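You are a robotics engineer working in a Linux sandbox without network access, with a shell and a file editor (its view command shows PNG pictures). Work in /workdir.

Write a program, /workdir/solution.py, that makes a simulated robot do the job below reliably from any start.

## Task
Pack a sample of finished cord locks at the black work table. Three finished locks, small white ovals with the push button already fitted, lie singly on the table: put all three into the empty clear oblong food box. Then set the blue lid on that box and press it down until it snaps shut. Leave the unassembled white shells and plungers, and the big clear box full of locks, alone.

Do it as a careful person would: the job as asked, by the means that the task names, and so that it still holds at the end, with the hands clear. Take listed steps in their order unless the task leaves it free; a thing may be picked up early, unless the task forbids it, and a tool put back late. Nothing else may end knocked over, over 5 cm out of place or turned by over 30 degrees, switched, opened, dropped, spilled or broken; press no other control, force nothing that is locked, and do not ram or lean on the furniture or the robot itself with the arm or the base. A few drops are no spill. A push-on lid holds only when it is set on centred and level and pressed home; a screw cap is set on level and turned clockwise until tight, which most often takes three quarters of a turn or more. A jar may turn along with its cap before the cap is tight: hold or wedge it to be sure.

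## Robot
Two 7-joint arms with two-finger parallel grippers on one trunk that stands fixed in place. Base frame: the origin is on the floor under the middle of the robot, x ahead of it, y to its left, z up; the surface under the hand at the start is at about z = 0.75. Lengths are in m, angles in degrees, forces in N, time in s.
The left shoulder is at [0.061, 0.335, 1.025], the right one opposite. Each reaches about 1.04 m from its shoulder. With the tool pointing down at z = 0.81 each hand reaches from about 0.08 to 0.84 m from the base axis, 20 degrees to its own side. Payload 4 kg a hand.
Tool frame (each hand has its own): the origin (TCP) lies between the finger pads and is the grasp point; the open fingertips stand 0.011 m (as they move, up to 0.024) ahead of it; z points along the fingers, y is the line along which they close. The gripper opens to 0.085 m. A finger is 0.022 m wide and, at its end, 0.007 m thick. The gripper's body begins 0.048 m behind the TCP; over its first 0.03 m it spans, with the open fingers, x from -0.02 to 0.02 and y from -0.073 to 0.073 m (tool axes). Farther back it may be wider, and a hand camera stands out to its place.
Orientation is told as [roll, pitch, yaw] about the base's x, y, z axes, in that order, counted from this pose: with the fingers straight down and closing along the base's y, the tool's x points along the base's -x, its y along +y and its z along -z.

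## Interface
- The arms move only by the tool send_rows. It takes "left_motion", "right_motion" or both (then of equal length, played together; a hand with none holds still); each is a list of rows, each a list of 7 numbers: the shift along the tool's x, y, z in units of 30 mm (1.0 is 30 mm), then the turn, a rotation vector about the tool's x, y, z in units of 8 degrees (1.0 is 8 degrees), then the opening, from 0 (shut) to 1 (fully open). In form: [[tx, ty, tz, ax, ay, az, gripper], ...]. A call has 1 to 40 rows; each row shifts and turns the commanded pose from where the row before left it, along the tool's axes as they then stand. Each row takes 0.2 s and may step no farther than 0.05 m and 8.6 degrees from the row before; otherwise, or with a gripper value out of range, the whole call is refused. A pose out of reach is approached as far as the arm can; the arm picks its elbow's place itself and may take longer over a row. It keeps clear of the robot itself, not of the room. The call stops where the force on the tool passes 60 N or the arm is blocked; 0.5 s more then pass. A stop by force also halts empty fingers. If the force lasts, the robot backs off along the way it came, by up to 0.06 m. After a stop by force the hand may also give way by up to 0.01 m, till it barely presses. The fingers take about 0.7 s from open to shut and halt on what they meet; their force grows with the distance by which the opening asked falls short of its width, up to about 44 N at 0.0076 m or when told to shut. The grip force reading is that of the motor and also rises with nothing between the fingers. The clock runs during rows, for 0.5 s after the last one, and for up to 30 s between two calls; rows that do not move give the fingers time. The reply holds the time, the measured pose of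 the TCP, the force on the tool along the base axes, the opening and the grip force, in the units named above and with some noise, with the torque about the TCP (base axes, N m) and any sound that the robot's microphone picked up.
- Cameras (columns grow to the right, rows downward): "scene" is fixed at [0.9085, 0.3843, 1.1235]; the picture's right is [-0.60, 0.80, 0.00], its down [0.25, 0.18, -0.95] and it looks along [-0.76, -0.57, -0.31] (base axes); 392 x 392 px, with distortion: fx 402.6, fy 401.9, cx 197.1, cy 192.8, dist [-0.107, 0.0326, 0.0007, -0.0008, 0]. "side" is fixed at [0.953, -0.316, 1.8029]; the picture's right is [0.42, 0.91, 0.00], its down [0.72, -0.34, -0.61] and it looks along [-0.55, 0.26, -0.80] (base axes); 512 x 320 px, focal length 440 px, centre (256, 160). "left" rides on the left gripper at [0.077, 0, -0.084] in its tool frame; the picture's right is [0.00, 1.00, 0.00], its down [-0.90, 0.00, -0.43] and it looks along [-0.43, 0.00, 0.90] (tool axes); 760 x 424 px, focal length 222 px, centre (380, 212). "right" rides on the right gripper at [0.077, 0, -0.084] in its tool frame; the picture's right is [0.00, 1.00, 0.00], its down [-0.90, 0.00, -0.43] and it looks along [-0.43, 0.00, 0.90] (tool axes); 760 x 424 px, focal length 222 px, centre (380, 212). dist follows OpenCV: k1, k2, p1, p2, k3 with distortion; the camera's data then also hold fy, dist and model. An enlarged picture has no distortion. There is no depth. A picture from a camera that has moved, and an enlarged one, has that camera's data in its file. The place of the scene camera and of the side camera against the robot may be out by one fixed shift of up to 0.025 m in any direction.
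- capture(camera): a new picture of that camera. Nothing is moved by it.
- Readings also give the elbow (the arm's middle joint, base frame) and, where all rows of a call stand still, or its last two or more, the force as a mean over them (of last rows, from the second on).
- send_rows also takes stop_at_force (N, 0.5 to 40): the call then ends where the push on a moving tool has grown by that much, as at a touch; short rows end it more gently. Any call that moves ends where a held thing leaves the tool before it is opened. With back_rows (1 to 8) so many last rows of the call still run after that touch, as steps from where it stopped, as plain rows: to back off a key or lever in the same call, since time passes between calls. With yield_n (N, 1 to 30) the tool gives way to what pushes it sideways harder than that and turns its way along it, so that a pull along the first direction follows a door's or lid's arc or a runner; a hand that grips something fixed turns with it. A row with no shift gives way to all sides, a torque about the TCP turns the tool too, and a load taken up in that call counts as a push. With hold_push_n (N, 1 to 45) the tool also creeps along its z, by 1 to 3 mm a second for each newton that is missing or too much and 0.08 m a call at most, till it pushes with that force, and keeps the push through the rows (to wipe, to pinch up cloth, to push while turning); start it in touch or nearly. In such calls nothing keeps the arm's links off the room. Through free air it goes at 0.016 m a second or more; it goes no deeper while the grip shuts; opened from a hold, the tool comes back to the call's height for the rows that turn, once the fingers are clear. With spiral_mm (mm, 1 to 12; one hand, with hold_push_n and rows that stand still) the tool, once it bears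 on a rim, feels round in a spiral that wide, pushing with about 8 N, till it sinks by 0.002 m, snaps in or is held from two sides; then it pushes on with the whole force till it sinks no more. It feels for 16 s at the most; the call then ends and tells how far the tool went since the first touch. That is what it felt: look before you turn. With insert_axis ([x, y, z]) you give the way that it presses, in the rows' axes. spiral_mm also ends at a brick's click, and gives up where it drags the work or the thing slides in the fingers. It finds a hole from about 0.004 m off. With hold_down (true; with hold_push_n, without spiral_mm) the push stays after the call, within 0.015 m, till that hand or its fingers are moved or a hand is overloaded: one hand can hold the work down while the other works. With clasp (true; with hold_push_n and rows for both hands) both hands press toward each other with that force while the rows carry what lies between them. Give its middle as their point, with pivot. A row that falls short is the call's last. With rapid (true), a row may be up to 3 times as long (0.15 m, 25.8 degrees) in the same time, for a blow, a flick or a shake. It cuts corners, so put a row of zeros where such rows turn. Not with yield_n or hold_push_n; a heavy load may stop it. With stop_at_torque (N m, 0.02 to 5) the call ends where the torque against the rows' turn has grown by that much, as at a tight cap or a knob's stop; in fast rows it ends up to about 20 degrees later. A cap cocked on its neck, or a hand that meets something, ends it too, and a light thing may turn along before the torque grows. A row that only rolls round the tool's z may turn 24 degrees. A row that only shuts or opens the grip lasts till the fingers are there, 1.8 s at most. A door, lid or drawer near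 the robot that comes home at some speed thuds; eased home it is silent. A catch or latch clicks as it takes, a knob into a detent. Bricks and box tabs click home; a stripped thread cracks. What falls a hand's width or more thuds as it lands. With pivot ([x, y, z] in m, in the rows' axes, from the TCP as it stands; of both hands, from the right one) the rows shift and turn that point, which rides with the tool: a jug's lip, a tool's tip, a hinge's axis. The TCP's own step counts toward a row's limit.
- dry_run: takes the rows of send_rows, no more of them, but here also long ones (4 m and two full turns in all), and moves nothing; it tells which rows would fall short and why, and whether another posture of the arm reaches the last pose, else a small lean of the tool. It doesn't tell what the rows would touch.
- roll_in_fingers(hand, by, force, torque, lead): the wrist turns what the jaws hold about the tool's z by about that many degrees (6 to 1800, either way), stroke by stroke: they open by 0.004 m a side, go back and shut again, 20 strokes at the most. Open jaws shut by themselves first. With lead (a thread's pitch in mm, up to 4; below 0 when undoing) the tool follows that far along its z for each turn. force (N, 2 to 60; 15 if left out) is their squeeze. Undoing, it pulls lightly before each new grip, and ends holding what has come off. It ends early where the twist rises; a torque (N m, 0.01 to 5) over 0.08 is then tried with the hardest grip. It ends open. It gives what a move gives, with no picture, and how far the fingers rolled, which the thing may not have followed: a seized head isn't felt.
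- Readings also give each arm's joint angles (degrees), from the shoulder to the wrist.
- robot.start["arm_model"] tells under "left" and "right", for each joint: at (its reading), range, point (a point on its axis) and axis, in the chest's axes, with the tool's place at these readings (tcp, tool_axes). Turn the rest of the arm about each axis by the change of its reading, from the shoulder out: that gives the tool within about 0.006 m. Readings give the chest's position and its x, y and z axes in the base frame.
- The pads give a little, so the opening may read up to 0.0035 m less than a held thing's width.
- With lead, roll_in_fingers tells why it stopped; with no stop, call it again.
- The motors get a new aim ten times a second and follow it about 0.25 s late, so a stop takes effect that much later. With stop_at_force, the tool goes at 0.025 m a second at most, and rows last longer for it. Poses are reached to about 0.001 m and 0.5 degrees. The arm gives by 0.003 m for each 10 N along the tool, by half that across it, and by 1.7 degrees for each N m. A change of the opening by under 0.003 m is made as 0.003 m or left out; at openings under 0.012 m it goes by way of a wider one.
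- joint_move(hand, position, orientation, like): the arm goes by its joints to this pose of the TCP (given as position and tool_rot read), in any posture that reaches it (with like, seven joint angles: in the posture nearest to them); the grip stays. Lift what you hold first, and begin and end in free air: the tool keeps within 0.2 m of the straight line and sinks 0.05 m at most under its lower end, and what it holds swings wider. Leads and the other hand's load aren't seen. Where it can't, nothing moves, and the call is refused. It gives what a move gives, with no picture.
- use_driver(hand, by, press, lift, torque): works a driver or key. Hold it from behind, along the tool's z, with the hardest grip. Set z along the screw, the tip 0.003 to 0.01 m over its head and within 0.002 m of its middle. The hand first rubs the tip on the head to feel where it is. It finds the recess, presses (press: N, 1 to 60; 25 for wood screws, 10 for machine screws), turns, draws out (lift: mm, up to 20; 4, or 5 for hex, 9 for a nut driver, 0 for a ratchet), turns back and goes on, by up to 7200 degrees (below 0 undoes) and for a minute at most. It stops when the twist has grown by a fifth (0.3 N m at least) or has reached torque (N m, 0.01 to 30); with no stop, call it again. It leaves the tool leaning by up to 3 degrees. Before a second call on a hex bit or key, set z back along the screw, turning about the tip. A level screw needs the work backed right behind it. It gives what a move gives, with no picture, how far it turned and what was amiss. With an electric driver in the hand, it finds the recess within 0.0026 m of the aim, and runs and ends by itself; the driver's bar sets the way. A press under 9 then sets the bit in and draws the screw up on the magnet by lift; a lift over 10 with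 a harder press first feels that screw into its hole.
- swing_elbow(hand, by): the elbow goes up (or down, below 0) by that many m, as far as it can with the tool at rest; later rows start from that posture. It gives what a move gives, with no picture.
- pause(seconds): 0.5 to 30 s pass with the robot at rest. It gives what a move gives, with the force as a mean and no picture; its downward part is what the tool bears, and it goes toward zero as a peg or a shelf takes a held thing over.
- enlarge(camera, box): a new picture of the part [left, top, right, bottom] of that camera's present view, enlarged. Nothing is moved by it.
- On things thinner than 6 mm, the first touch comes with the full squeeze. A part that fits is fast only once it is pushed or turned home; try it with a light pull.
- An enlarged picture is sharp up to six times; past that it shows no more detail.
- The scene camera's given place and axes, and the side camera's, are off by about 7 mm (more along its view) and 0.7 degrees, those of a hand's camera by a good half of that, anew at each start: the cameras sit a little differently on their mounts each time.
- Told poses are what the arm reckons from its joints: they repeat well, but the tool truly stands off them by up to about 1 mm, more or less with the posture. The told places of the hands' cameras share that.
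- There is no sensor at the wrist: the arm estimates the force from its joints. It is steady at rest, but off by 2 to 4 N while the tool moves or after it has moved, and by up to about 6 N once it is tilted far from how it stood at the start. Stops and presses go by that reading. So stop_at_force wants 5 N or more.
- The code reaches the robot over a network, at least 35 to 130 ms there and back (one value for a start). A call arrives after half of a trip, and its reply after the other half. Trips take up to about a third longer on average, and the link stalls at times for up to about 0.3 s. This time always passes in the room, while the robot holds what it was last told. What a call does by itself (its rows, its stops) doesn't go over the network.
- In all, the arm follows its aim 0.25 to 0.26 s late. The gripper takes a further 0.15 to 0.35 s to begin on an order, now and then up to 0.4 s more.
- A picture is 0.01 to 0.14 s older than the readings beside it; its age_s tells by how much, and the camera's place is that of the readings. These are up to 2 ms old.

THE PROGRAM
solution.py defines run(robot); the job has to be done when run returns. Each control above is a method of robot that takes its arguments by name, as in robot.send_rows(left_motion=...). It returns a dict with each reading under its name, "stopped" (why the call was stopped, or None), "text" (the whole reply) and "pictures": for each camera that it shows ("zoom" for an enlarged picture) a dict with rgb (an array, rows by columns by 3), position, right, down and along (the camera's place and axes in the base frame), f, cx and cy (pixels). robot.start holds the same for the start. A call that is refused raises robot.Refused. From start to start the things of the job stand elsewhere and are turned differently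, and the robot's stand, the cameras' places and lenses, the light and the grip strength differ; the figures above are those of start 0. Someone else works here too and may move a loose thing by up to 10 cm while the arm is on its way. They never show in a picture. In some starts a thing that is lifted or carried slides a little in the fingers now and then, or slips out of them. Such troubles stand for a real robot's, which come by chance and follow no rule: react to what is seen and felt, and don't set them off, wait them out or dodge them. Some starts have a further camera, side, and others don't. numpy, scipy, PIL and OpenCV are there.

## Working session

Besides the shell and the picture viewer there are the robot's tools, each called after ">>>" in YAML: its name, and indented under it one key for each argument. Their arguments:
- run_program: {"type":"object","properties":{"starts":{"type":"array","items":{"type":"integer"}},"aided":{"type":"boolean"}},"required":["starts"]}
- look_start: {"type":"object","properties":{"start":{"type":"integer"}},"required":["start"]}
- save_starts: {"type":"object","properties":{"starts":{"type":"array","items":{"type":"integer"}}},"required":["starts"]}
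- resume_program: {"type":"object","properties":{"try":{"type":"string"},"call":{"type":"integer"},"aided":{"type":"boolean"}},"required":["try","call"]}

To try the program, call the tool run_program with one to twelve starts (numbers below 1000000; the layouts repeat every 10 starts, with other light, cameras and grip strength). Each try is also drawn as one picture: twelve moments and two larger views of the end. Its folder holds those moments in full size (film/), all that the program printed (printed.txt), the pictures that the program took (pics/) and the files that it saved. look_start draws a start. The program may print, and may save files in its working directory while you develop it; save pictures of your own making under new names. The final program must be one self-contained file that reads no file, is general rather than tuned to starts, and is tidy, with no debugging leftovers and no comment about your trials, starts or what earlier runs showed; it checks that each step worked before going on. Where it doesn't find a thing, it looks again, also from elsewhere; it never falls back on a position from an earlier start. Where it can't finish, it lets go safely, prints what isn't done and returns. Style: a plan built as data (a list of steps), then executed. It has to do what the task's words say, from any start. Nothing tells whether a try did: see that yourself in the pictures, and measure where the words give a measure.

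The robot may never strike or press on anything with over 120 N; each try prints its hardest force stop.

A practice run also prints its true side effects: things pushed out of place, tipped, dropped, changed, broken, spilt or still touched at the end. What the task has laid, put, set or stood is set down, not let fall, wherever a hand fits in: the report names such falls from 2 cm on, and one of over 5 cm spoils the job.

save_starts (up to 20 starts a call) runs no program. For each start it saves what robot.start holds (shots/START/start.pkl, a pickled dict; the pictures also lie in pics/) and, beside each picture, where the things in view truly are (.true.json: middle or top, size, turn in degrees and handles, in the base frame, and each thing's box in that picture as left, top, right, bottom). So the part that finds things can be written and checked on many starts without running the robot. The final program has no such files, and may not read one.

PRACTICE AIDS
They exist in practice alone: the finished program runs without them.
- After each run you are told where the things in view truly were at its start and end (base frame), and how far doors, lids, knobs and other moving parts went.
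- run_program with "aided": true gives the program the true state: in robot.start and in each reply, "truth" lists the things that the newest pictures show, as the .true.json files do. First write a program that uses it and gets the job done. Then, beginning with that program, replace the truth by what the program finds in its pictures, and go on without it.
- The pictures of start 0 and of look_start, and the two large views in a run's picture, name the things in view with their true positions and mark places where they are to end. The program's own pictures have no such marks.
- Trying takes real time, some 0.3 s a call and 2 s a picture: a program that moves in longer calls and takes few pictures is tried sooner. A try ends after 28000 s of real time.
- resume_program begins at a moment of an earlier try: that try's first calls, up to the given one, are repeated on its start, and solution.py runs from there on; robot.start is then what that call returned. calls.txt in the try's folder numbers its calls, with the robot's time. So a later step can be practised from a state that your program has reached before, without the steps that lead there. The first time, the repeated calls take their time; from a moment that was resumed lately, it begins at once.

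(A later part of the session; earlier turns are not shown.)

View /workdir/runs/040_start63/film.png

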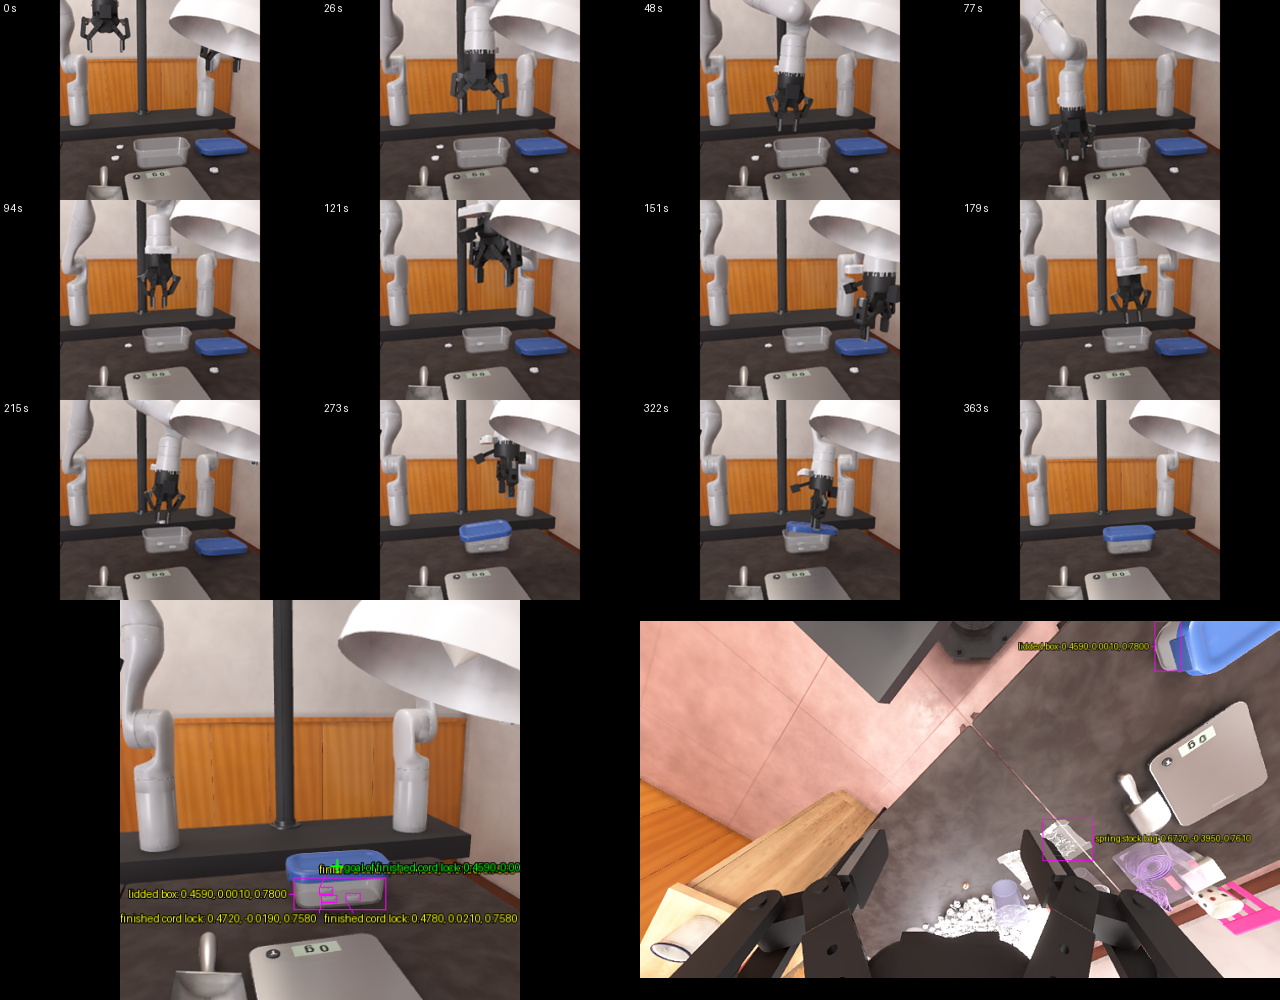

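```bash
cd /workdir && wc -l dev/sol.py && sed -n 1,420p dev/sol.py
```

```text
1161 dev/sol.py
"""Pack three finished cord locks into the food box, set the lid on and press it shut.

Everything is found with the hand cameras. Each hand first works out how its camera really
sits, from several views of the box's rim. Lengths are in m and angles in degrees, except
where a name or a comment says mm.
"""
from functools import partial
from itertools import product
from typing import Callable, NamedTuple

import cv2
import numpy as np
from scipy.optimize import least_squares
from scipy.spatial.transform import Rotation

MM = 0.001
UP = np.array([0.0, 0.0, 1.0])
DOWN = np.diag([-1.0, 1.0, -1.0])   # tool axes with the fingers down, at yaw 0

# The robot
ROUGH_TABLE = 0.75
SHOULDER = np.array([0.061, 0.335])
REACH = 0.72                        # level distance from the shoulder, fingers down
FULL_OPENING = 0.085
FINGERTIP = 0.0246                  # ahead of the TCP, fingers nearly shut
TOUCH = 6.0                         # N
FINGER = [(0.011, 0.02, 0.024), (0.015, 0.045, -0.015), (0.015, 0.059, -0.033)]     # its outline
GRIPPER = np.array([(i * x, j * y, z) for i in (1, -1) for j in (1, -1) for x, y, z in FINGER])

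# The things. The box's frame lies in the middle of its rim. The lid's lies in the middle of
# its skirt's lower edge, with x toward the tab that hangs lowest. A lock's x is its button's way.
LOCKS = 3
BOX_HEIGHT = 0.061
BOX_DEPTH = 0.057
LOCK_MIDDLE = 0.004                 # over what it lies on
LID_SEAT = 0.0085                   # how far the skirt of a seated lid reaches below the rim
LID_RECESS = 0.0134                 # height of the floor of the lid's top
LID_RIDGE = 0.0428                  # from the lid's middle to the ridge along its long side
HOVER = 0.028                       # how high over the rim the lid is carried
SLOTS = [(-0.019, -0.0145), (0.019, 0.0145), (0.019, -0.0145), (-0.019, 0.0145)]

# Camera places (x, y, yaw) from which the left hand searches; mirrored for the right one.
LOOKOUTS = [(0.35, 0.12, 20), (0.52, 0.10, 110), (0.36, 0.36, 50), (0.30, 0.02, 120),
            (0.50, 0.30, 190)]

# The hand's (yaw, height, roll) for the views of the box that calibrate its camera, and spares.
SURVEY = [(190, 0.25, 0), (100, 0.2, 22), (100, 0.2, -22), (20, 0.25, 0), (55, 0.22, -20),
          (145, 0.22, 20)]

# The lid fits with half a millimetre to spare, so it is hooked on and drags the light box
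# into line: first by its far side, then by its tab end. Each stage gives its rows, then the
# leading corner's overhang along and across and its depth (mm), then the lid's roll and pitch.
HOOK = [(0, 5, 5, -8, 8, 3.5), (5, 5, 5, 7, 8, 3.5), (6, 5, -3, 7, 8, 3.5),
        (4, 5, -4, 5.5, 4, 2.9), (8, 5, -6, 5.5, 0, 2.9), (1, 5, -5.6, 6, 0, 3.5),
        (7, -4.5, -5.6, 6, 0, 3.5), (8, -6.5, -5.6, 4.5, 0, 0), (1, -6.5, -5.6, 5.5, 0, 0)]


class Setback(Exception):
    """Something did not go as expected; the step may be tried again."""


def expect(condition, otherwise):
    if not condition:
        raise Setback(otherwise)


# ---------------------------------------------------------------- geometry

def turn(x=0.0, y=0.0, z=0.0):
    return Rotation.from_rotvec([x, y, z], degrees=True).as_matrix()


def turn_vector(axes):
    return Rotation.from_matrix(axes).as_rotvec(degrees=True)


def wrap(angle, period=360.0):
    return (angle + period / 2) % period - period / 2


def yaw_of(axes):
    return np.degrees(np.arctan2(axes[1, 0] - axes[0, 1], axes[0, 0] + axes[1, 1]))


def apart(a, b):
    """Distance as seen from above."""
    return np.linalg.norm(np.subtract(a[:2], b[:2]))


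def among(place, others):
    return any(apart(place, other) < 0.01 for other in others)


def crossing(eyes, marks):
    """The point nearest to the lines from the eyes through the marks."""
    ways = [(mark - eye) / np.linalg.norm(mark - eye) for eye, mark in zip(eyes, marks)]
    across = [np.eye(3) - np.outer(way, way) for way in ways]
    return np.linalg.lstsq(sum(across), sum(a @ eye for a, eye in zip(across, eyes)))[0]


class Pose(NamedTuple):
    place: np.ndarray
    axes: np.ndarray = np.eye(3)

    @property
    def yaw(self):
        return yaw_of(self.axes)

    @property
    def tilt(self):
        return np.degrees(np.arccos(min(1.0, abs(self.axes[2, 2]))))

    def carry(self, points):
        return np.asarray(points) @ self.axes.T + self.place

    def local(self, points):
        return (np.asarray(points) - self.place) @ self.axes

    def __matmul__(self, other):
        return Pose(self.carry(other.place), self.axes @ other.axes)

    def inverse(self):
        return Pose(-self.place @ self.axes, self.axes.T)

    def moved(self, x=0.0, y=0.0, z=0.0):
        """Shifted along its own axes."""
        return Pose(self.carry([x, y, z]), self.axes)

    def turned(self, x=0.0, y=0.0, z=0.0):
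        """Turned about its own axes."""
        return Pose(self.place, self.axes @ turn(x, y, z))

    def nudged(self, by):
        """Shifted by three numbers in mm and turned by three more."""
        return self.moved(*(MM * by[:3])).turned(*by[3:])

    def at_height(self, z):
        return Pose(np.array([*self.place[:2], z]), self.axes)

    def facing(self, yaw):
        """Itself or its half turn, whichever points nearer to that yaw."""
        return self if abs(wrap(self.yaw - yaw)) <= 90 else self.turned(z=180)

    def near(self, other, distance, angle):
        return (np.linalg.norm(self.place - other.place) < distance
                and np.linalg.norm(turn_vector(self.axes.T @ other.axes)) < angle)


ORIGIN = Pose(np.zeros(3))


def pointing_down(place, yaw):
    return Pose(np.array(place, float), turn(z=yaw) @ DOWN)


# ---------------------------------------------------------------- pictures

def camera_of(picture):
    axes = np.array([picture[key] for key in ("right", "down", "along")]).T
    return Pose(np.array(picture["position"]), Rotation.from_matrix(axes).as_matrix())


def sample(image, pixels):
    return cv2.remap(image, pixels.astype(np.float32), None, cv2.INTER_LINEAR,
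                     borderMode=cv2.BORDER_REPLICATE)


def brightness(rgb):
    return np.log(rgb.mean(-1) + 15)


def blueness(rgb):
    return (rgb[..., 2] - 0.6 * rgb[..., 0]) / 100


def is_blue(rgb):
    red, green, blue = np.moveaxis(rgb, -1, 0)
    return (blue > 1.35 * red + 12) & (blue > 1.15 * green) & (green > 1.08 * red)


class View:
    """A hand camera's picture; mount is the camera's true pose against the told one."""

    def __init__(self, picture, mount, finger_gap):
        self.rgb = picture["rgb"].astype(np.float32)
        self.told = camera_of(picture)
        self.camera = self.told @ mount
        self.f = picture["f"]
        self.centre = np.array([picture["cx"], picture["cy"]]) - 0.5
        self.size = np.array(self.rgb.shape[1::-1])
        self.finger_gap = finger_gap

    def pixels(self, points, camera=None):
        local = (camera or self.camera).local(points)
        return self.f * local[..., :2] / np.maximum(local[..., 2:], MM) + self.centre

    def shows(self, pixels):
        """Which pixels lie in the picture and clear of the hand's own fingers."""
        u, v = np.moveaxis((pixels - self.centre) / self.f, -1, 0)
        clear = v < 0.06 + 0.6 * np.abs(np.abs(u) - (self.finger_gap / 2 + 0.004) / 0.12)
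        return clear & np.all((pixels > 1) & (pixels < self.size - 2), axis=-1)


class Chart:
    """Part of a view, redrawn from straight above and true to scale at one height."""

    def __init__(self, view, middle, half, cell):
        self.cell = cell
        xs, ys = np.meshgrid(*(np.arange(-h, h, cell) for h in np.broadcast_to(half, 2)))
        self.points = np.dstack([xs, ys, 0 * xs]) + middle
        pixels = view.pixels(self.points)
        height = view.camera.place[2] - middle[2]
        shrink = view.f * cell / height
        self.rgb = sample(cv2.GaussianBlur(view.rgb, (0, 0), max(0.1, 0.4 * shrink)), pixels)
        steep = np.linalg.norm(self.points - view.camera.place, axis=-1) < 2 * height
        self.shown = view.shows(pixels) & steep


def disk(size):
    return cv2.getStructuringElement(cv2.MORPH_ELLIPSE, (int(size) | 1,) * 2)


def likeness(image, pattern, mask):
    """Their normalised correlation under the mask, with the pattern centred on each pixel."""
    weight = (mask / mask.sum()).astype(np.float32)
    kernel = weight * (pattern - np.sum(weight * pattern))
    spread = np.abs(cv2.filter2D(image ** 2, -1, weight) - cv2.filter2D(image, -1, weight) ** 2)
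    return cv2.filter2D(image, -1, kernel) / np.sqrt((spread + 1) * np.sum(kernel * pattern))


def peaks(score, least, spacing, most):
    """The highest cells of a score map that lie apart, as (score, row, column)."""
    score, found = score.copy(), []
    while len(found) < most:
        _, best, _, (column, row) = cv2.minMaxLoc(score)
        if best < least:
            break
        found.append((best, row, column))
        cv2.circle(score, (column, row), int(spacing), -1.0, -1)
    return found


# ---------------------------------------------------------------- fitting outlines

class Oblong:
    """A body with rounded corners, as rings of (length, width, corner radius, height) in mm.

    shade turns a picture into values that fall by more than `faint` across the body's edge;
    cover tells by its colour where something else hides the body.
    """

    def __init__(self, rings, shade, faint, plain_ends, cover=None):
        self.shade, self.faint, self.cover = shade, faint, cover
        self.length, self.width, self.radius = MM * np.array(rings[0][:3])
        spots = [(t, s, 90 * s) for s in (1, -1) for t in np.linspace(-0.95, 0.95, 30)]
        spots += [(np.sign(180 - (a + 90) % 360), np.sign(180 - a), a)
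                  for a in np.arange(4.5, 360, 9)]
        if plain_ends:
            spots += [(s, t, 90 - 90 * s) for s in (1, -1) for t in np.linspace(-0.9, 0.9, 16)]
        x, y, angle = np.array(spots).T
        self.normals = np.c_[np.cos(np.radians(angle)), np.sin(np.radians(angle)), 0 * x]
        self.rings = MM * np.array([
            np.c_[x * (length / 2 - r), y * (width / 2 - r), z + 0 * x] + r * self.normals
            for length, width, r, z in rings])

    def silhouette(self, eye):
        rays = self.rings - eye
        spread = np.sum(rays * self.normals, axis=-1) / np.abs(rays[..., 2])
        return self.rings[spread.argmax(0), np.arange(len(self.normals))]

    def outward(self, pose, points):
        """The level way to the points from the oblong that joins the corners' centres."""
        local = pose.local(points) * [1, 1, 0]
        core = [self.length / 2 - self.radius, self.width / 2 - self.radius, 0]
        return (local - np.clip(local, np.negative(core), core)) @ pose.axes.T

    def gap(self, pose, points):
        """How far points lie outside the body, as seen from above."""
        return np.linalg.norm(self.outward(pose, points), axis=-1) - self.radius


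BOX = Oblong([(162, 90, 26, -1.3), (143, 71, 17, -58)], brightness, 0.03,
             plain_ends=True, cover=is_blue)
LID = Oblong([(170, 98, 30, 0.5), (170, 98, 30, 14), (167, 95, 28.5, 16.3)], blueness, 0.1,
             plain_ends=False)


class Edges(NamedTuple):
    """Where points of an outline were seen: their pixels times gauge should come to level (mm)."""
    view: View
    points: np.ndarray
    gauge: np.ndarray
    level: np.ndarray
    sought: int

    def misses(self, pose, camera=None):
        pixels = self.view.pixels(pose.carry(self.points), camera)
        return np.sum(self.gauge * pixels, axis=1) - self.level

    def agreement(self, pose, camera=None):
        return np.sum(np.abs(self.misses(pose, camera)) < 0.8) / max(self.sought, 45)


def trace(shape, view, pose, reach):
    """Find the outermost edge within reach (mm) of each point of the expected outline."""
    points = shape.silhouette(pose.local(view.camera.place))
    here, outside, beside = (view.pixels(pose.carry(points + MM * step))
                             for step in (0, shape.normals, np.cross(UP, shape.normals)))
    tangent = beside - here
    normal = tangent[:, ::-1] * [1, -1] / (np.linalg.norm(tangent, axis=1, keepdims=True) + 1e-9)
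    normal *= np.sign(np.sum(normal * (outside - here), axis=1, keepdims=True))
    scale = view.f * MM / np.maximum(view.camera.local(pose.carry(points))[:, 2:], 0.05)

    step = max(reach / 24, 0.12)
    step_pixels = step * np.median(scale)
    offsets = np.arange(-32, 33) * step
    lines = here[:, None] + offsets[:, None] * (normal * scale)[:, None]
    image = cv2.GaussianBlur(shape.shade(view.rgb), (0, 0), 0.7 * max(1, step_pixels))
    profile = np.mean([sample(image, lines + t * tangent[:, None])
                       for t in np.linspace(-1.2, 1.2, 5)], axis=0)
    span = int(np.clip(round(1 / step_pixels), 1, 6))
    fall = np.roll(profile, span, 1) - np.roll(profile, -span, 1)
    edge = (fall > np.roll(fall, 1, 1)) & (fall >= np.roll(fall, -1, 1))
    edge &= (np.abs(offsets) <= reach) & view.shows(lines)
    edge &= fall > np.clip(0.4 * np.max(fall * edge, axis=1, keepdims=True),
                           shape.faint, 3 * shape.faint)

    sought = view.shows(here)
    if shape.cover:
        sought &= ~shape.cover(sample(view.rgb, here[None])[0])
    rows = np.flatnonzero(edge.any(1) & sought)
    at = len(offsets) - 1 - edge[rows, ::-1].argmax(1)
    before, top, after = (fall[rows, at + d] for d in (-1, 0, 1))
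    offset = offsets[at] + step * 0.5 * (before - after) / (before - 2 * top + after)
    gauge = (normal / scale)[rows]
    level = np.sum(gauge * here[rows], axis=1) + offset
    return Edges(view, points[rows], gauge, level, sought.sum())


def settle(misses, slack, start, tolerance):
    """Robust least squares; slack tells how far each unknown is expected to stray from zero."""
    slack = np.asarray(slack, float)

    def cost(values):
        miss = misses(values) / tolerance
        return np.r_[0.3 * np.sign(miss) * np.sqrt(np.log1p(miss ** 2)), values / slack]

    return least_squares(cost, start, x_scale=slack, max_nfev=25, ftol=1e-4).x


def fit(shape, views, guess, slack, reaches, pivot=ORIGIN):
    """The pose near guess that suits the views best, and the share of its outline that agrees."""
    def pose(change):
        return (guess @ pivot).nudged(change) @ pivot.inverse()

    best = np.zeros(6)
    for reach in reaches:
        traces = [trace(shape, view, pose(best), reach) for view in views]
        best = settle(lambda change: np.concatenate([t.misses(pose(change)) for t in traces]),
                      slack, best, max(reach / 5, 0.3))
    return pose(best), min(t.agreement(pose(best)) for t in traces)


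def fit_mount(traces, box):
    """The camera's mount and the box's pose that explain several views of the box at once."""
    def misses(change):
        pose, mount = box.nudged(change[:6]), ORIGIN.nudged(change[6:])
        return np.concatenate([t.misses(pose, t.view.told @ mount) for t in traces])

    box_slack, mount_slack = (30, 30, 15, 1e-3, 1e-3, 10), (5, 5, 7, 0.6, 0.6, 0.6)
    change = np.zeros(12)
    for tolerance in (5, 1, 0.3):
        change = settle(misses, box_slack + mount_slack, change, tolerance)
    pose, mount = box.nudged(change[:6]), ORIGIN.nudged(change[6:])
    return mount, pose, min(t.agreement(pose, t.view.told @ mount) for t in traces)


# ---------------------------------------------------------------- spotting things

def guess_boxes(view, middle, half):
    """Poses within `half` of middle at which something like the box's rim shows."""
    chart = Chart(view, middle, np.add(half, 0.1), 2 * MM)
    shade = cv2.GaussianBlur(brightness(chart.rgb), (0, 0), 0.7)
    slope = np.dstack([cv2.Scharr(shade, -1, 1, 0), cv2.Scharr(shade, -1, 0, 1)]) / 32
    slope /= np.linalg.norm(slope, axis=-1, keepdims=True) + 0.025
    hidden = is_blue(chart.rgb) | ~chart.shown
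    slope[cv2.dilate(hidden.astype(np.uint8), np.ones((5, 5))) > 0] = 0
    yaws, scores = np.arange(0, 180, 3), []
    for yaw in yaws:
        rim, normals = ((a @ turn(z=yaw).T)[:, :2] for a in (BOX.rings[0], BOX.normals))
        columns, rows = np.rint(rim / chart.cell + 47).astype(int).T
        kernel = np.zeros((95, 95, 2), np.float32)
        np.add.at(kernel, (rows, columns), -normals / len(rim))
        scores.append(sum(cv2.filter2D(slope[..., i], -1, kernel[..., i],
                                       borderType=cv2.BORDER_CONSTANT) for i in (0, 1)))
    scores = np.array(scores)
    return [Pose(chart.points[row, column], turn(z=yaws[scores[:, row, column].argmax()]))
            for _, row, column in peaks(scores.max(0), 0.25, 25, 3)]


def fit_box(view, guesses, height_slack, least):
    """The best fit from these guesses, or None unless more than `least` of its outline agrees."""
    best = None
    for guess in guesses:
        slack = (15, 15, height_slack, 1e-3, 1e-3, 8)
        pose, agreement = fit(BOX, [view], guess, slack, (6, 4, 2, 1.5))
        if agreement > least:
            best, least = pose, agreement
        if agreement > 0.95:
            break
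    return best


def spot_box(view, middle, half, height_slack):
    """The box's pose, or None; its rim may seem some height_slack (mm) higher or lower."""
    lifts = np.outer((0, 1.2, -1.2), height_slack * MM * UP)
    guesses = (guess for lift in lifts for guess in guess_boxes(view, middle + lift, half))
    return fit_box(view, guesses, height_slack, 0.6)
```

```bash
cd /workdir && sed -n 420,800p dev/sol.py
```

```text
def track_box(view, last, least):
    """The box's pose if it is still within a few centimetres of the last one, else None."""
    shifts = sorted(product(np.arange(-2, 3) * 0.01, repeat=2), key=np.linalg.norm)
    return fit_box(view, (last.moved(*shift) for shift in shifts), 0.3, least)


def spot_lid(view, middle, half):
    """A rough, level pose of the largest blue thing, if it is large enough to be the lid."""
    chart = Chart(view, middle, half, 2 * MM)
    blue = (is_blue(chart.rgb) & chart.shown).astype(np.uint8)
    blue = cv2.morphologyEx(blue, cv2.MORPH_OPEN, np.ones((3, 3)))
    count, labels = cv2.connectedComponents(blue)
    points = max((chart.points[labels == label] for label in range(1, count)), key=len, default=[])
    if len(points) * chart.cell ** 2 < 0.3 * LID.length * LID.width:
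        return None
    centre, size, yaw = cv2.minAreaRect(points[:, :2].astype(np.float32))
    return Pose(np.array([*centre, middle[2]]), turn(z=yaw + 90 * (size[1] > size[0])))


def lock_pattern(yaw, cell, button=True):
    """How a lock looks from above: an oval shell with two holes and a slot, and its button."""
    size = 2 * int(0.02 / cell) + 1
    xs, ys = np.meshgrid(*2 * [(np.arange(4 * size) - (4 * size - 1) / 2) * cell / 4 / MM])
    x, y, _ = np.moveaxis(np.dstack([xs, ys, 0 * xs]) @ turn(z=yaw), -1, 0)
    body = np.abs(x / 8.8) ** 2.4 + np.abs(y / 12.3) ** 2.4 < 1
    body |= button & (x > 0) & (x < 13.6) & (np.abs(y) < 8.2)
    holes = (np.hypot(x - 0.5, np.abs(y) - 5) < 2.2) | ((np.abs(y) < 0.7) & (np.abs(x - 0.8) < 3))
    pattern = (body * (1 - 0.4 * holes)).astype(np.float32)
    return cv2.resize(pattern, (size, size), interpolation=cv2.INTER_AREA)


def match_lock(chart, pattern):
    """How well the pattern fits at each cell.

    From afar a lock has to lie by itself. Close up it may touch other things, but then its
    holes count too, which a spot of glare lacks.
    """
    white, body = chart.rgb.min(-1), (pattern > 0.25).astype(np.uint8)
    if chart.cell > MM:
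        return likeness(white, pattern, np.ones_like(body))
    return (2 * likeness(white, pattern, cv2.dilate(body, disk(7)))
            + likeness(white, pattern, cv2.erode(body, disk(7)))) / 3


def spot_locks(view, middle, half, close):
    """Poses of white things that look more like a finished lock than a bare shell, best first."""
    cell, step, least, contrast = (0.6 * MM, 6, 0.6, 1.0) if close else (1.5 * MM, 10, 0.75, 1.3)
    chart = Chart(view, middle, np.add(half, 0.02), cell)
    yaws = np.arange(0, 360, step)
    patterns = [lock_pattern(yaw, cell) for yaw in yaws]
    scores = np.array([match_lock(chart, pattern) for pattern in patterns])
    bare = [match_lock(chart, lock_pattern(yaw, cell, button=False)) for yaw in range(0, 180, 10)]
    bare = cv2.dilate(np.max(bare, axis=0), disk(0.008 / cell))
    shown = cv2.erode(chart.shown.astype(np.uint8), disk(0.024 / cell), borderValue=0)
    locks = []
    for score, row, column in peaks(scores.max(0) * shown, least, 0.014 / cell, 12):
        best = scores[:, row, column].argmax()
        patch = cv2.getRectSubPix(chart.rgb, patterns[best].shape, (column, row))
        body = np.median(patch[patterns[best] > 0.9], axis=0)
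        ground = np.median(patch[patterns[best] < 0.1], axis=0)
        is_white = body.min() > max(0.7 * body.max(), contrast * ground.min())
        if is_white and score > bare[row, column]:
            locks.append(Pose(chart.points[row, column], turn(z=yaws[best])))
    return locks


def spot_blobs(view, middle, half):
    """Poses of light things as long as a lock, whatever their outline; y is their long way."""
    chart = Chart(view, middle, half, MM)
    white = cv2.morphologyEx(chart.rgb.min(-1), cv2.MORPH_OPEN, disk(5)).astype(np.uint8)
    ground, blobs = cv2.medianBlur(white, 41), []
    for level in range(240, 40, -8):
        light = (white > level).astype(np.uint8)
        for outline in cv2.findContours(light, cv2.RETR_LIST, cv2.CHAIN_APPROX_SIMPLE)[0]:
            (column, row), (a, b), yaw = cv2.minAreaRect(outline)
            cell = int(row), int(column)
            if (19 < max(a, b) < 28 and 5.5 < min(a, b) < 24 and chart.shown[cell]
                    and white[cell] > level > 1.2 * ground[cell]
                    and not among(chart.points[cell], [blob.place for blob in blobs])):
                blobs.append(Pose(chart.points[cell], turn(z=yaw + 90 * (a > b))))
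    return blobs


# ---------------------------------------------------------------- a hand

class Hand:
    def __init__(self, robot, name, side):
        self.robot, self.name, self.side = robot, name, side
        self.reading = robot.start
        self.yaw = yaw_of(self.pose.axes @ DOWN)    # counted on through whole turns
        self.opening = FULL_OPENING
        self.mount = ORIGIN
        self.calibrated = False
        self.held_width = None                      # least width while it holds something
        self.sounds = []
        self.plain = View(robot.start["pictures"][name], ORIGIN, FULL_OPENING)
        self.eye = self.pose.inverse() @ self.plain.told

    @property
    def pose(self):
        angles = self.reading[self.name + "_tool_rot"]
        return Pose(np.array(self.reading[self.name + "_position"]),
                    Rotation.from_euler("xyz", angles, degrees=True).as_matrix() @ DOWN)

    @property
    def width(self):
        return self.reading[self.name + "_gripper_width"]

    def call(self, control, **arguments):
        try:
            return control(**arguments)
        except self.robot.Refused as refusal:
            raise Setback(f"the robot refused ({refusal})") from refusal

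    def stretch(self, place):
        return apart(place, SHOULDER * [1, self.side])

    def easy_yaw(self, yaw, middle=80):
        """Of yaw and its opposite, the one that leaves the wrist more room."""
        return self.side * middle + wrap(yaw - self.side * middle, 180)

    def unwound(self, axes):
        """The yaw of these tool axes that the wrist reaches with the least turning."""
        yaw = self.yaw + wrap(yaw_of(axes @ DOWN) - self.yaw)
        return yaw + 360 * self.side * (int(self.side * yaw < -45) - int(self.side * yaw > 325))

    def line(self, start, goal, step, about=np.zeros(3)):
        """Poses, one a row, that take the tool point `about` straight from start to goal."""
        yaws = self.yaw + wrap(yaw_of(start.axes @ DOWN) - self.yaw), self.unwound(goal.axes)
        ends = np.array([[*pose.carry(about), *turn_vector(pose.axes @ DOWN @ turn(z=-yaw)), yaw]
                         for pose, yaw in zip((start, goal), yaws)])
        change = ends[1] - ends[0]
        rows = int(max(np.linalg.norm(change[:3]) / step, np.linalg.norm(change[3:]) / 7.5)) + 1
        return [Pose(v[:3], turn(*v[3:6]) @ turn(z=v[6]) @ DOWN).moved(*-about)
                for v in np.linspace(*ends, rows + 1)[1:]]

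    def follow(self, poses, rest=2, **options):
        """Run through the poses and rest; False if the call was stopped."""
        poses = [self.pose, *poses]
        steps = [a.inverse() @ b for a, b in zip(poses, poses[1:])] + [ORIGIN] * rest
        rows = [[*(step.place / 0.03), *(turn_vector(step.axes) / 8), self.opening / FULL_OPENING]
                for step in steps]
        for first in range(0, len(rows), 40):
            motion = {self.name + "_motion": np.array(rows[first:first + 40]).tolist()}
            self.reading = self.call(self.robot.send_rows, **motion, **options)
            self.sounds += [line for line in self.reading["text"].splitlines()
                            if line.startswith("heard")]
            if self.reading["stopped"]:
                break
        self.count_turns(poses)
        if self.held_width and self.width < self.held_width:
            self.held_width = None
            raise Setback("it slipped out of the fingers")
        return not self.reading["stopped"]

    def count_turns(self, poses):
        """Carry the yaw on along these poses, as far as the hand got."""
        now = self.pose
        got = np.argmin([np.linalg.norm(pose.place - now.place)
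                         + 0.1 * np.linalg.norm(pose.axes - now.axes) for pose in poses])
        yaw = self.yaw + sum(yaw_of(b.axes @ a.axes.T) for a, b in zip(poses[:got], poses[1:]))
        self.yaw = yaw + wrap(yaw_of(now.axes @ DOWN) - yaw)

    def move(self, goal, step=0.04, about=np.zeros(3)):
        """Go through free air; False if the goal is out of reach."""
        expect(self.follow(self.line(self.pose, goal, step, about)), "the arm was stopped")
        return self.pose.near(goal, 0.004, 2)

    def reach(self, goal, **options):
        expect(any(self.move(goal, **options) for _ in range(2)),
               "the place is out of the arm's reach")

    def feel_to(self, goal, step=0.002):
        """Go slowly, and slower at the end, till the goal or a touch; returns the way left.

        The force reading wavers, so a touch far from the goal counts only when it is felt twice.
        """
        for _ in range(2):
            way = goal.place - self.pose.place
            last = Pose(goal.place - way * min(1, 0.014 / (np.linalg.norm(way) + 1e-9)), goal.axes)
            poses = self.line(self.pose, last, 0.005) + self.line(last, goal, step)
            self.follow(poses, stop_at_force=TOUCH)
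            left = np.linalg.norm(goal.place - self.pose.place)
            if left < 0.014:
                break
        return left

    def rise_to(self, height):
        if self.pose.place[2] < height - 0.005:
            self.move(self.pose.at_height(height), step=0.025)

    def grip(self, opening):
        self.held_width, self.opening = None, opening
        self.follow([], rest=3)

    def aim(self, target, yaw, height, aside=0.0, roll=0.0):
        """Put the camera over the target, with the fingers out of the way."""
        camera = pointing_down(target, yaw).moved(0.025, aside, -height).turned(x=roll)
        self.move(camera.moved(*-self.eye.place))

    def look(self, target=None, radius=None):
        """A new picture; with a target, enlarged to show that much of its surroundings."""
        if target is not None:
            ring = [target + turn(z=angle) @ [radius, 0, 0] for angle in range(0, 360, 30)]
            pixels = self.plain.pixels(ring, self.pose @ self.eye @ self.mount)
            corners = np.clip([pixels.min(0), pixels.max(0)], 0, self.plain.size).astype(int)
            if np.all(corners[1] - corners[0] > 30):
                box = corners.ravel().tolist()
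                reply = self.call(self.robot.enlarge, camera=self.name, box=box)
                return View(reply["pictures"]["zoom"], self.mount, self.width)
        reply = self.call(self.robot.capture, camera=self.name)
        return View(reply["pictures"][self.name], self.mount, self.width)


# ---------------------------------------------------------------- the job

def lid_grasp(side):
    """The tool's pose in the lid's frame when it pinches the ridge opposite the given side."""
    return pointing_down([0, -side * LID_RIDGE, LID_RECESS + FINGERTIP], 180)


def hook_pose(side, along, across, depth, roll, pitch):
    """The lid's pose in the box's frame at a stage of HOOK."""
    corner = MM * np.array([81 + along, side * (45 + across), -depth])
    return Pose(corner, turn(-side * roll, pitch)).moved(-0.0815, -side * 0.0455)


class Job:
    def __init__(self, robot):
        self.hands = [Hand(robot, "right", -1), Hand(robot, "left", 1)]
        self.hand = self.hands[0]   # the one at work
        self.parked = None          # the one that is out of the way
        self.box = None
        self.box_home = None        # where it stood when the lid first came to it
        self.box_lost = False
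        self.lid = None
        self.missed_side = None     # of the lid, if the last pinch failed
        self.losses = []            # where the hand was when a lock got away
        self.none_lie_flat = False  # a missing lock may lean or stand on edge
        self.packed = []            # places of the locks in the box's frame
        self.leads = []             # where further locks may lie
        self.dismissed = []         # leads that turned out to be something else
        self.taken_from = None      # the tool's pose when it took what it holds

    @property
    def table(self):
        return self.box.place[2] - BOX_HEIGHT if self.box else ROUGH_TABLE

    @property
    def travel_height(self):
        return self.table + BOX_HEIGHT + FINGERTIP + 0.035

    # ------------------------------------------------------------ hands

    def park(self, hand):
        hand.rise_to(self.travel_height)
        hand.move(pointing_down([0.33, 0.42 * hand.side, self.table + 0.3], 45 * hand.side))

    def use(self, hand):
        other = self.hands[hand is self.hands[0]]
        if other is not self.parked:
            self.park(other)
        self.hand, self.parked = hand, other
        hand.rise_to(self.travel_height)
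        return hand

    def hand_for(self, *places):
        """A hand that reaches all these places well, with its camera calibrated."""
        def effort(hand):
            stretch = max(hand.stretch(place) for place in places)
            return stretch - 0.13 * (hand is self.hand and stretch < REACH - 0.1)

        hand = self.use(min(self.hands, key=effort))
        if not hand.calibrated:
            self.calibrate(hand)
        return hand

    def let_go(self):
        """Put back whatever is still held, and get the hand up."""
        hand = self.hand
        try:
            if hand.held_width:
                hand.rise_to(self.travel_height)
                hand.move(self.taken_from.at_height(hand.pose.place[2]), step=0.025)
                hand.feel_to(self.taken_from.at_height(self.table + FINGERTIP - 0.002))
            hand.grip(min(hand.width + 0.012, FULL_OPENING))
            hand.rise_to(self.travel_height)
        except Setback as setback:
            print(f"While letting go: {setback}.")

    def clear(self):
        for hand in self.hands:
            try:
                self.park(hand)
            except Setback as setback:
                print(f"The {hand.name} hand is not parked: {setback}.")

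    # ------------------------------------------------------------ looking

    def scout(self, last_seen=None):
        """Views from one place after another, first from over where a thing was last seen."""
        hands = sorted(self.hands, key=lambda hand: hand is not self.hand)
        spots = [(hand, x, hand.side * y, yaw) for hand in hands for x, y, yaw in LOOKOUTS]
        if last_seen is not None:
            hand = next((h for h in hands if h.stretch(last_seen) < REACH - 0.1), hands[1])
            spots = [(hand, *last_seen[:2], yaw) for yaw in (30, 120, 210)] + spots
        for hand, x, y, yaw in spots:
            self.use(hand).opening = FULL_OPENING
            hand.aim([x, y, self.table], hand.side * yaw, 0.34)
            yield hand.look(), np.array([x + 0.1, y, self.table])

    def find_box(self):
        self.box_lost = True
        for view, middle in self.scout(self.box.place if self.box else None):
            height_slack = 2 if self.hand.calibrated else 12
            box = spot_box(view, middle + BOX_HEIGHT * UP, (0.3, 0.4), height_slack)
            if box:
                self.box, self.box_lost = box.at_height(self.table + BOX_HEIGHT), False
                return
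        raise Setback("the box is nowhere to be seen")

    def expect_box(self, seen):
        self.box_lost = not seen
        expect(seen, "the box is not where it was")

    def calibrate(self, hand):
        """Look at the box with the hand turned and leant in various ways."""
        traces, hand.opening = [], FULL_OPENING
        for yaw, height, roll in SURVEY:
            if len(traces) < 4:
                hand.aim(self.box.place, hand.side * yaw, height, roll=roll)
                view = hand.look(self.box.place, 0.11)
                seen = spot_box(view, self.box.place, 0.03, 12)
                traces += [trace(BOX, view, seen.facing(self.box.yaw), 1.5)] if seen else []
        self.expect_box(len(traces) == 4)
        mount, box, agreement = fit_mount(traces, self.box)
        self.expect_box(agreement > 0.6)
        hand.mount, hand.calibrated, self.box = mount, True, box

    def watch_box(self, approach, aside=0.0):
        """Make an approach that depends on the box's pose, till the box is seen to be there.

        If it has gone, the hand steps up, and that far aside, for a wider view.
        """
        hand = self.hand
        for least in (0.75, 0.7, 0.65, 0.65):
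            approach()
            view = hand.look(self.box.place, 0.1)
            box = tracked = track_box(view, self.box, least)
            if not tracked:
                hand.move(hand.pose.moved(y=aside, z=-0.07))
                box = spot_box(hand.look(), self.box.place, 0.15, 0.3)
            self.expect_box(box)
            before, self.box = self.box, box.facing(self.box.yaw)
            if tracked and self.box.near(before, 0.008, 5):
                return view
        raise Setback("the box does not show clearly")

    # ------------------------------------------------------------ the locks

    def in_box(self, place):
        return BOX.gap(self.box, place) < -0.01

    def note_packed(self, locks):
        for lock in locks:
            if self.in_box(lock.place) and not among(self.box.local(lock.place), self.packed):
                self.packed.append(self.box.local(lock.place))

    def look_into_box(self, yaw):
        hand = self.use(self.hand)
        if not hand.calibrated:
            self.calibrate(hand)
        view = self.watch_box(lambda: hand.aim(self.box.place, yaw, 0.2))
        floor = self.box.moved(z=LOCK_MIDDLE - BOX_DEPTH).place
        self.note_packed(spot_locks(view, floor, 0.07, close=True))

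    def box_holds(self, number):
        """Whether that many locks show in the box; glare may hide one from one side."""
        first, self.packed = self.hand.yaw, []
        for yaw in (first, first + 90):
```

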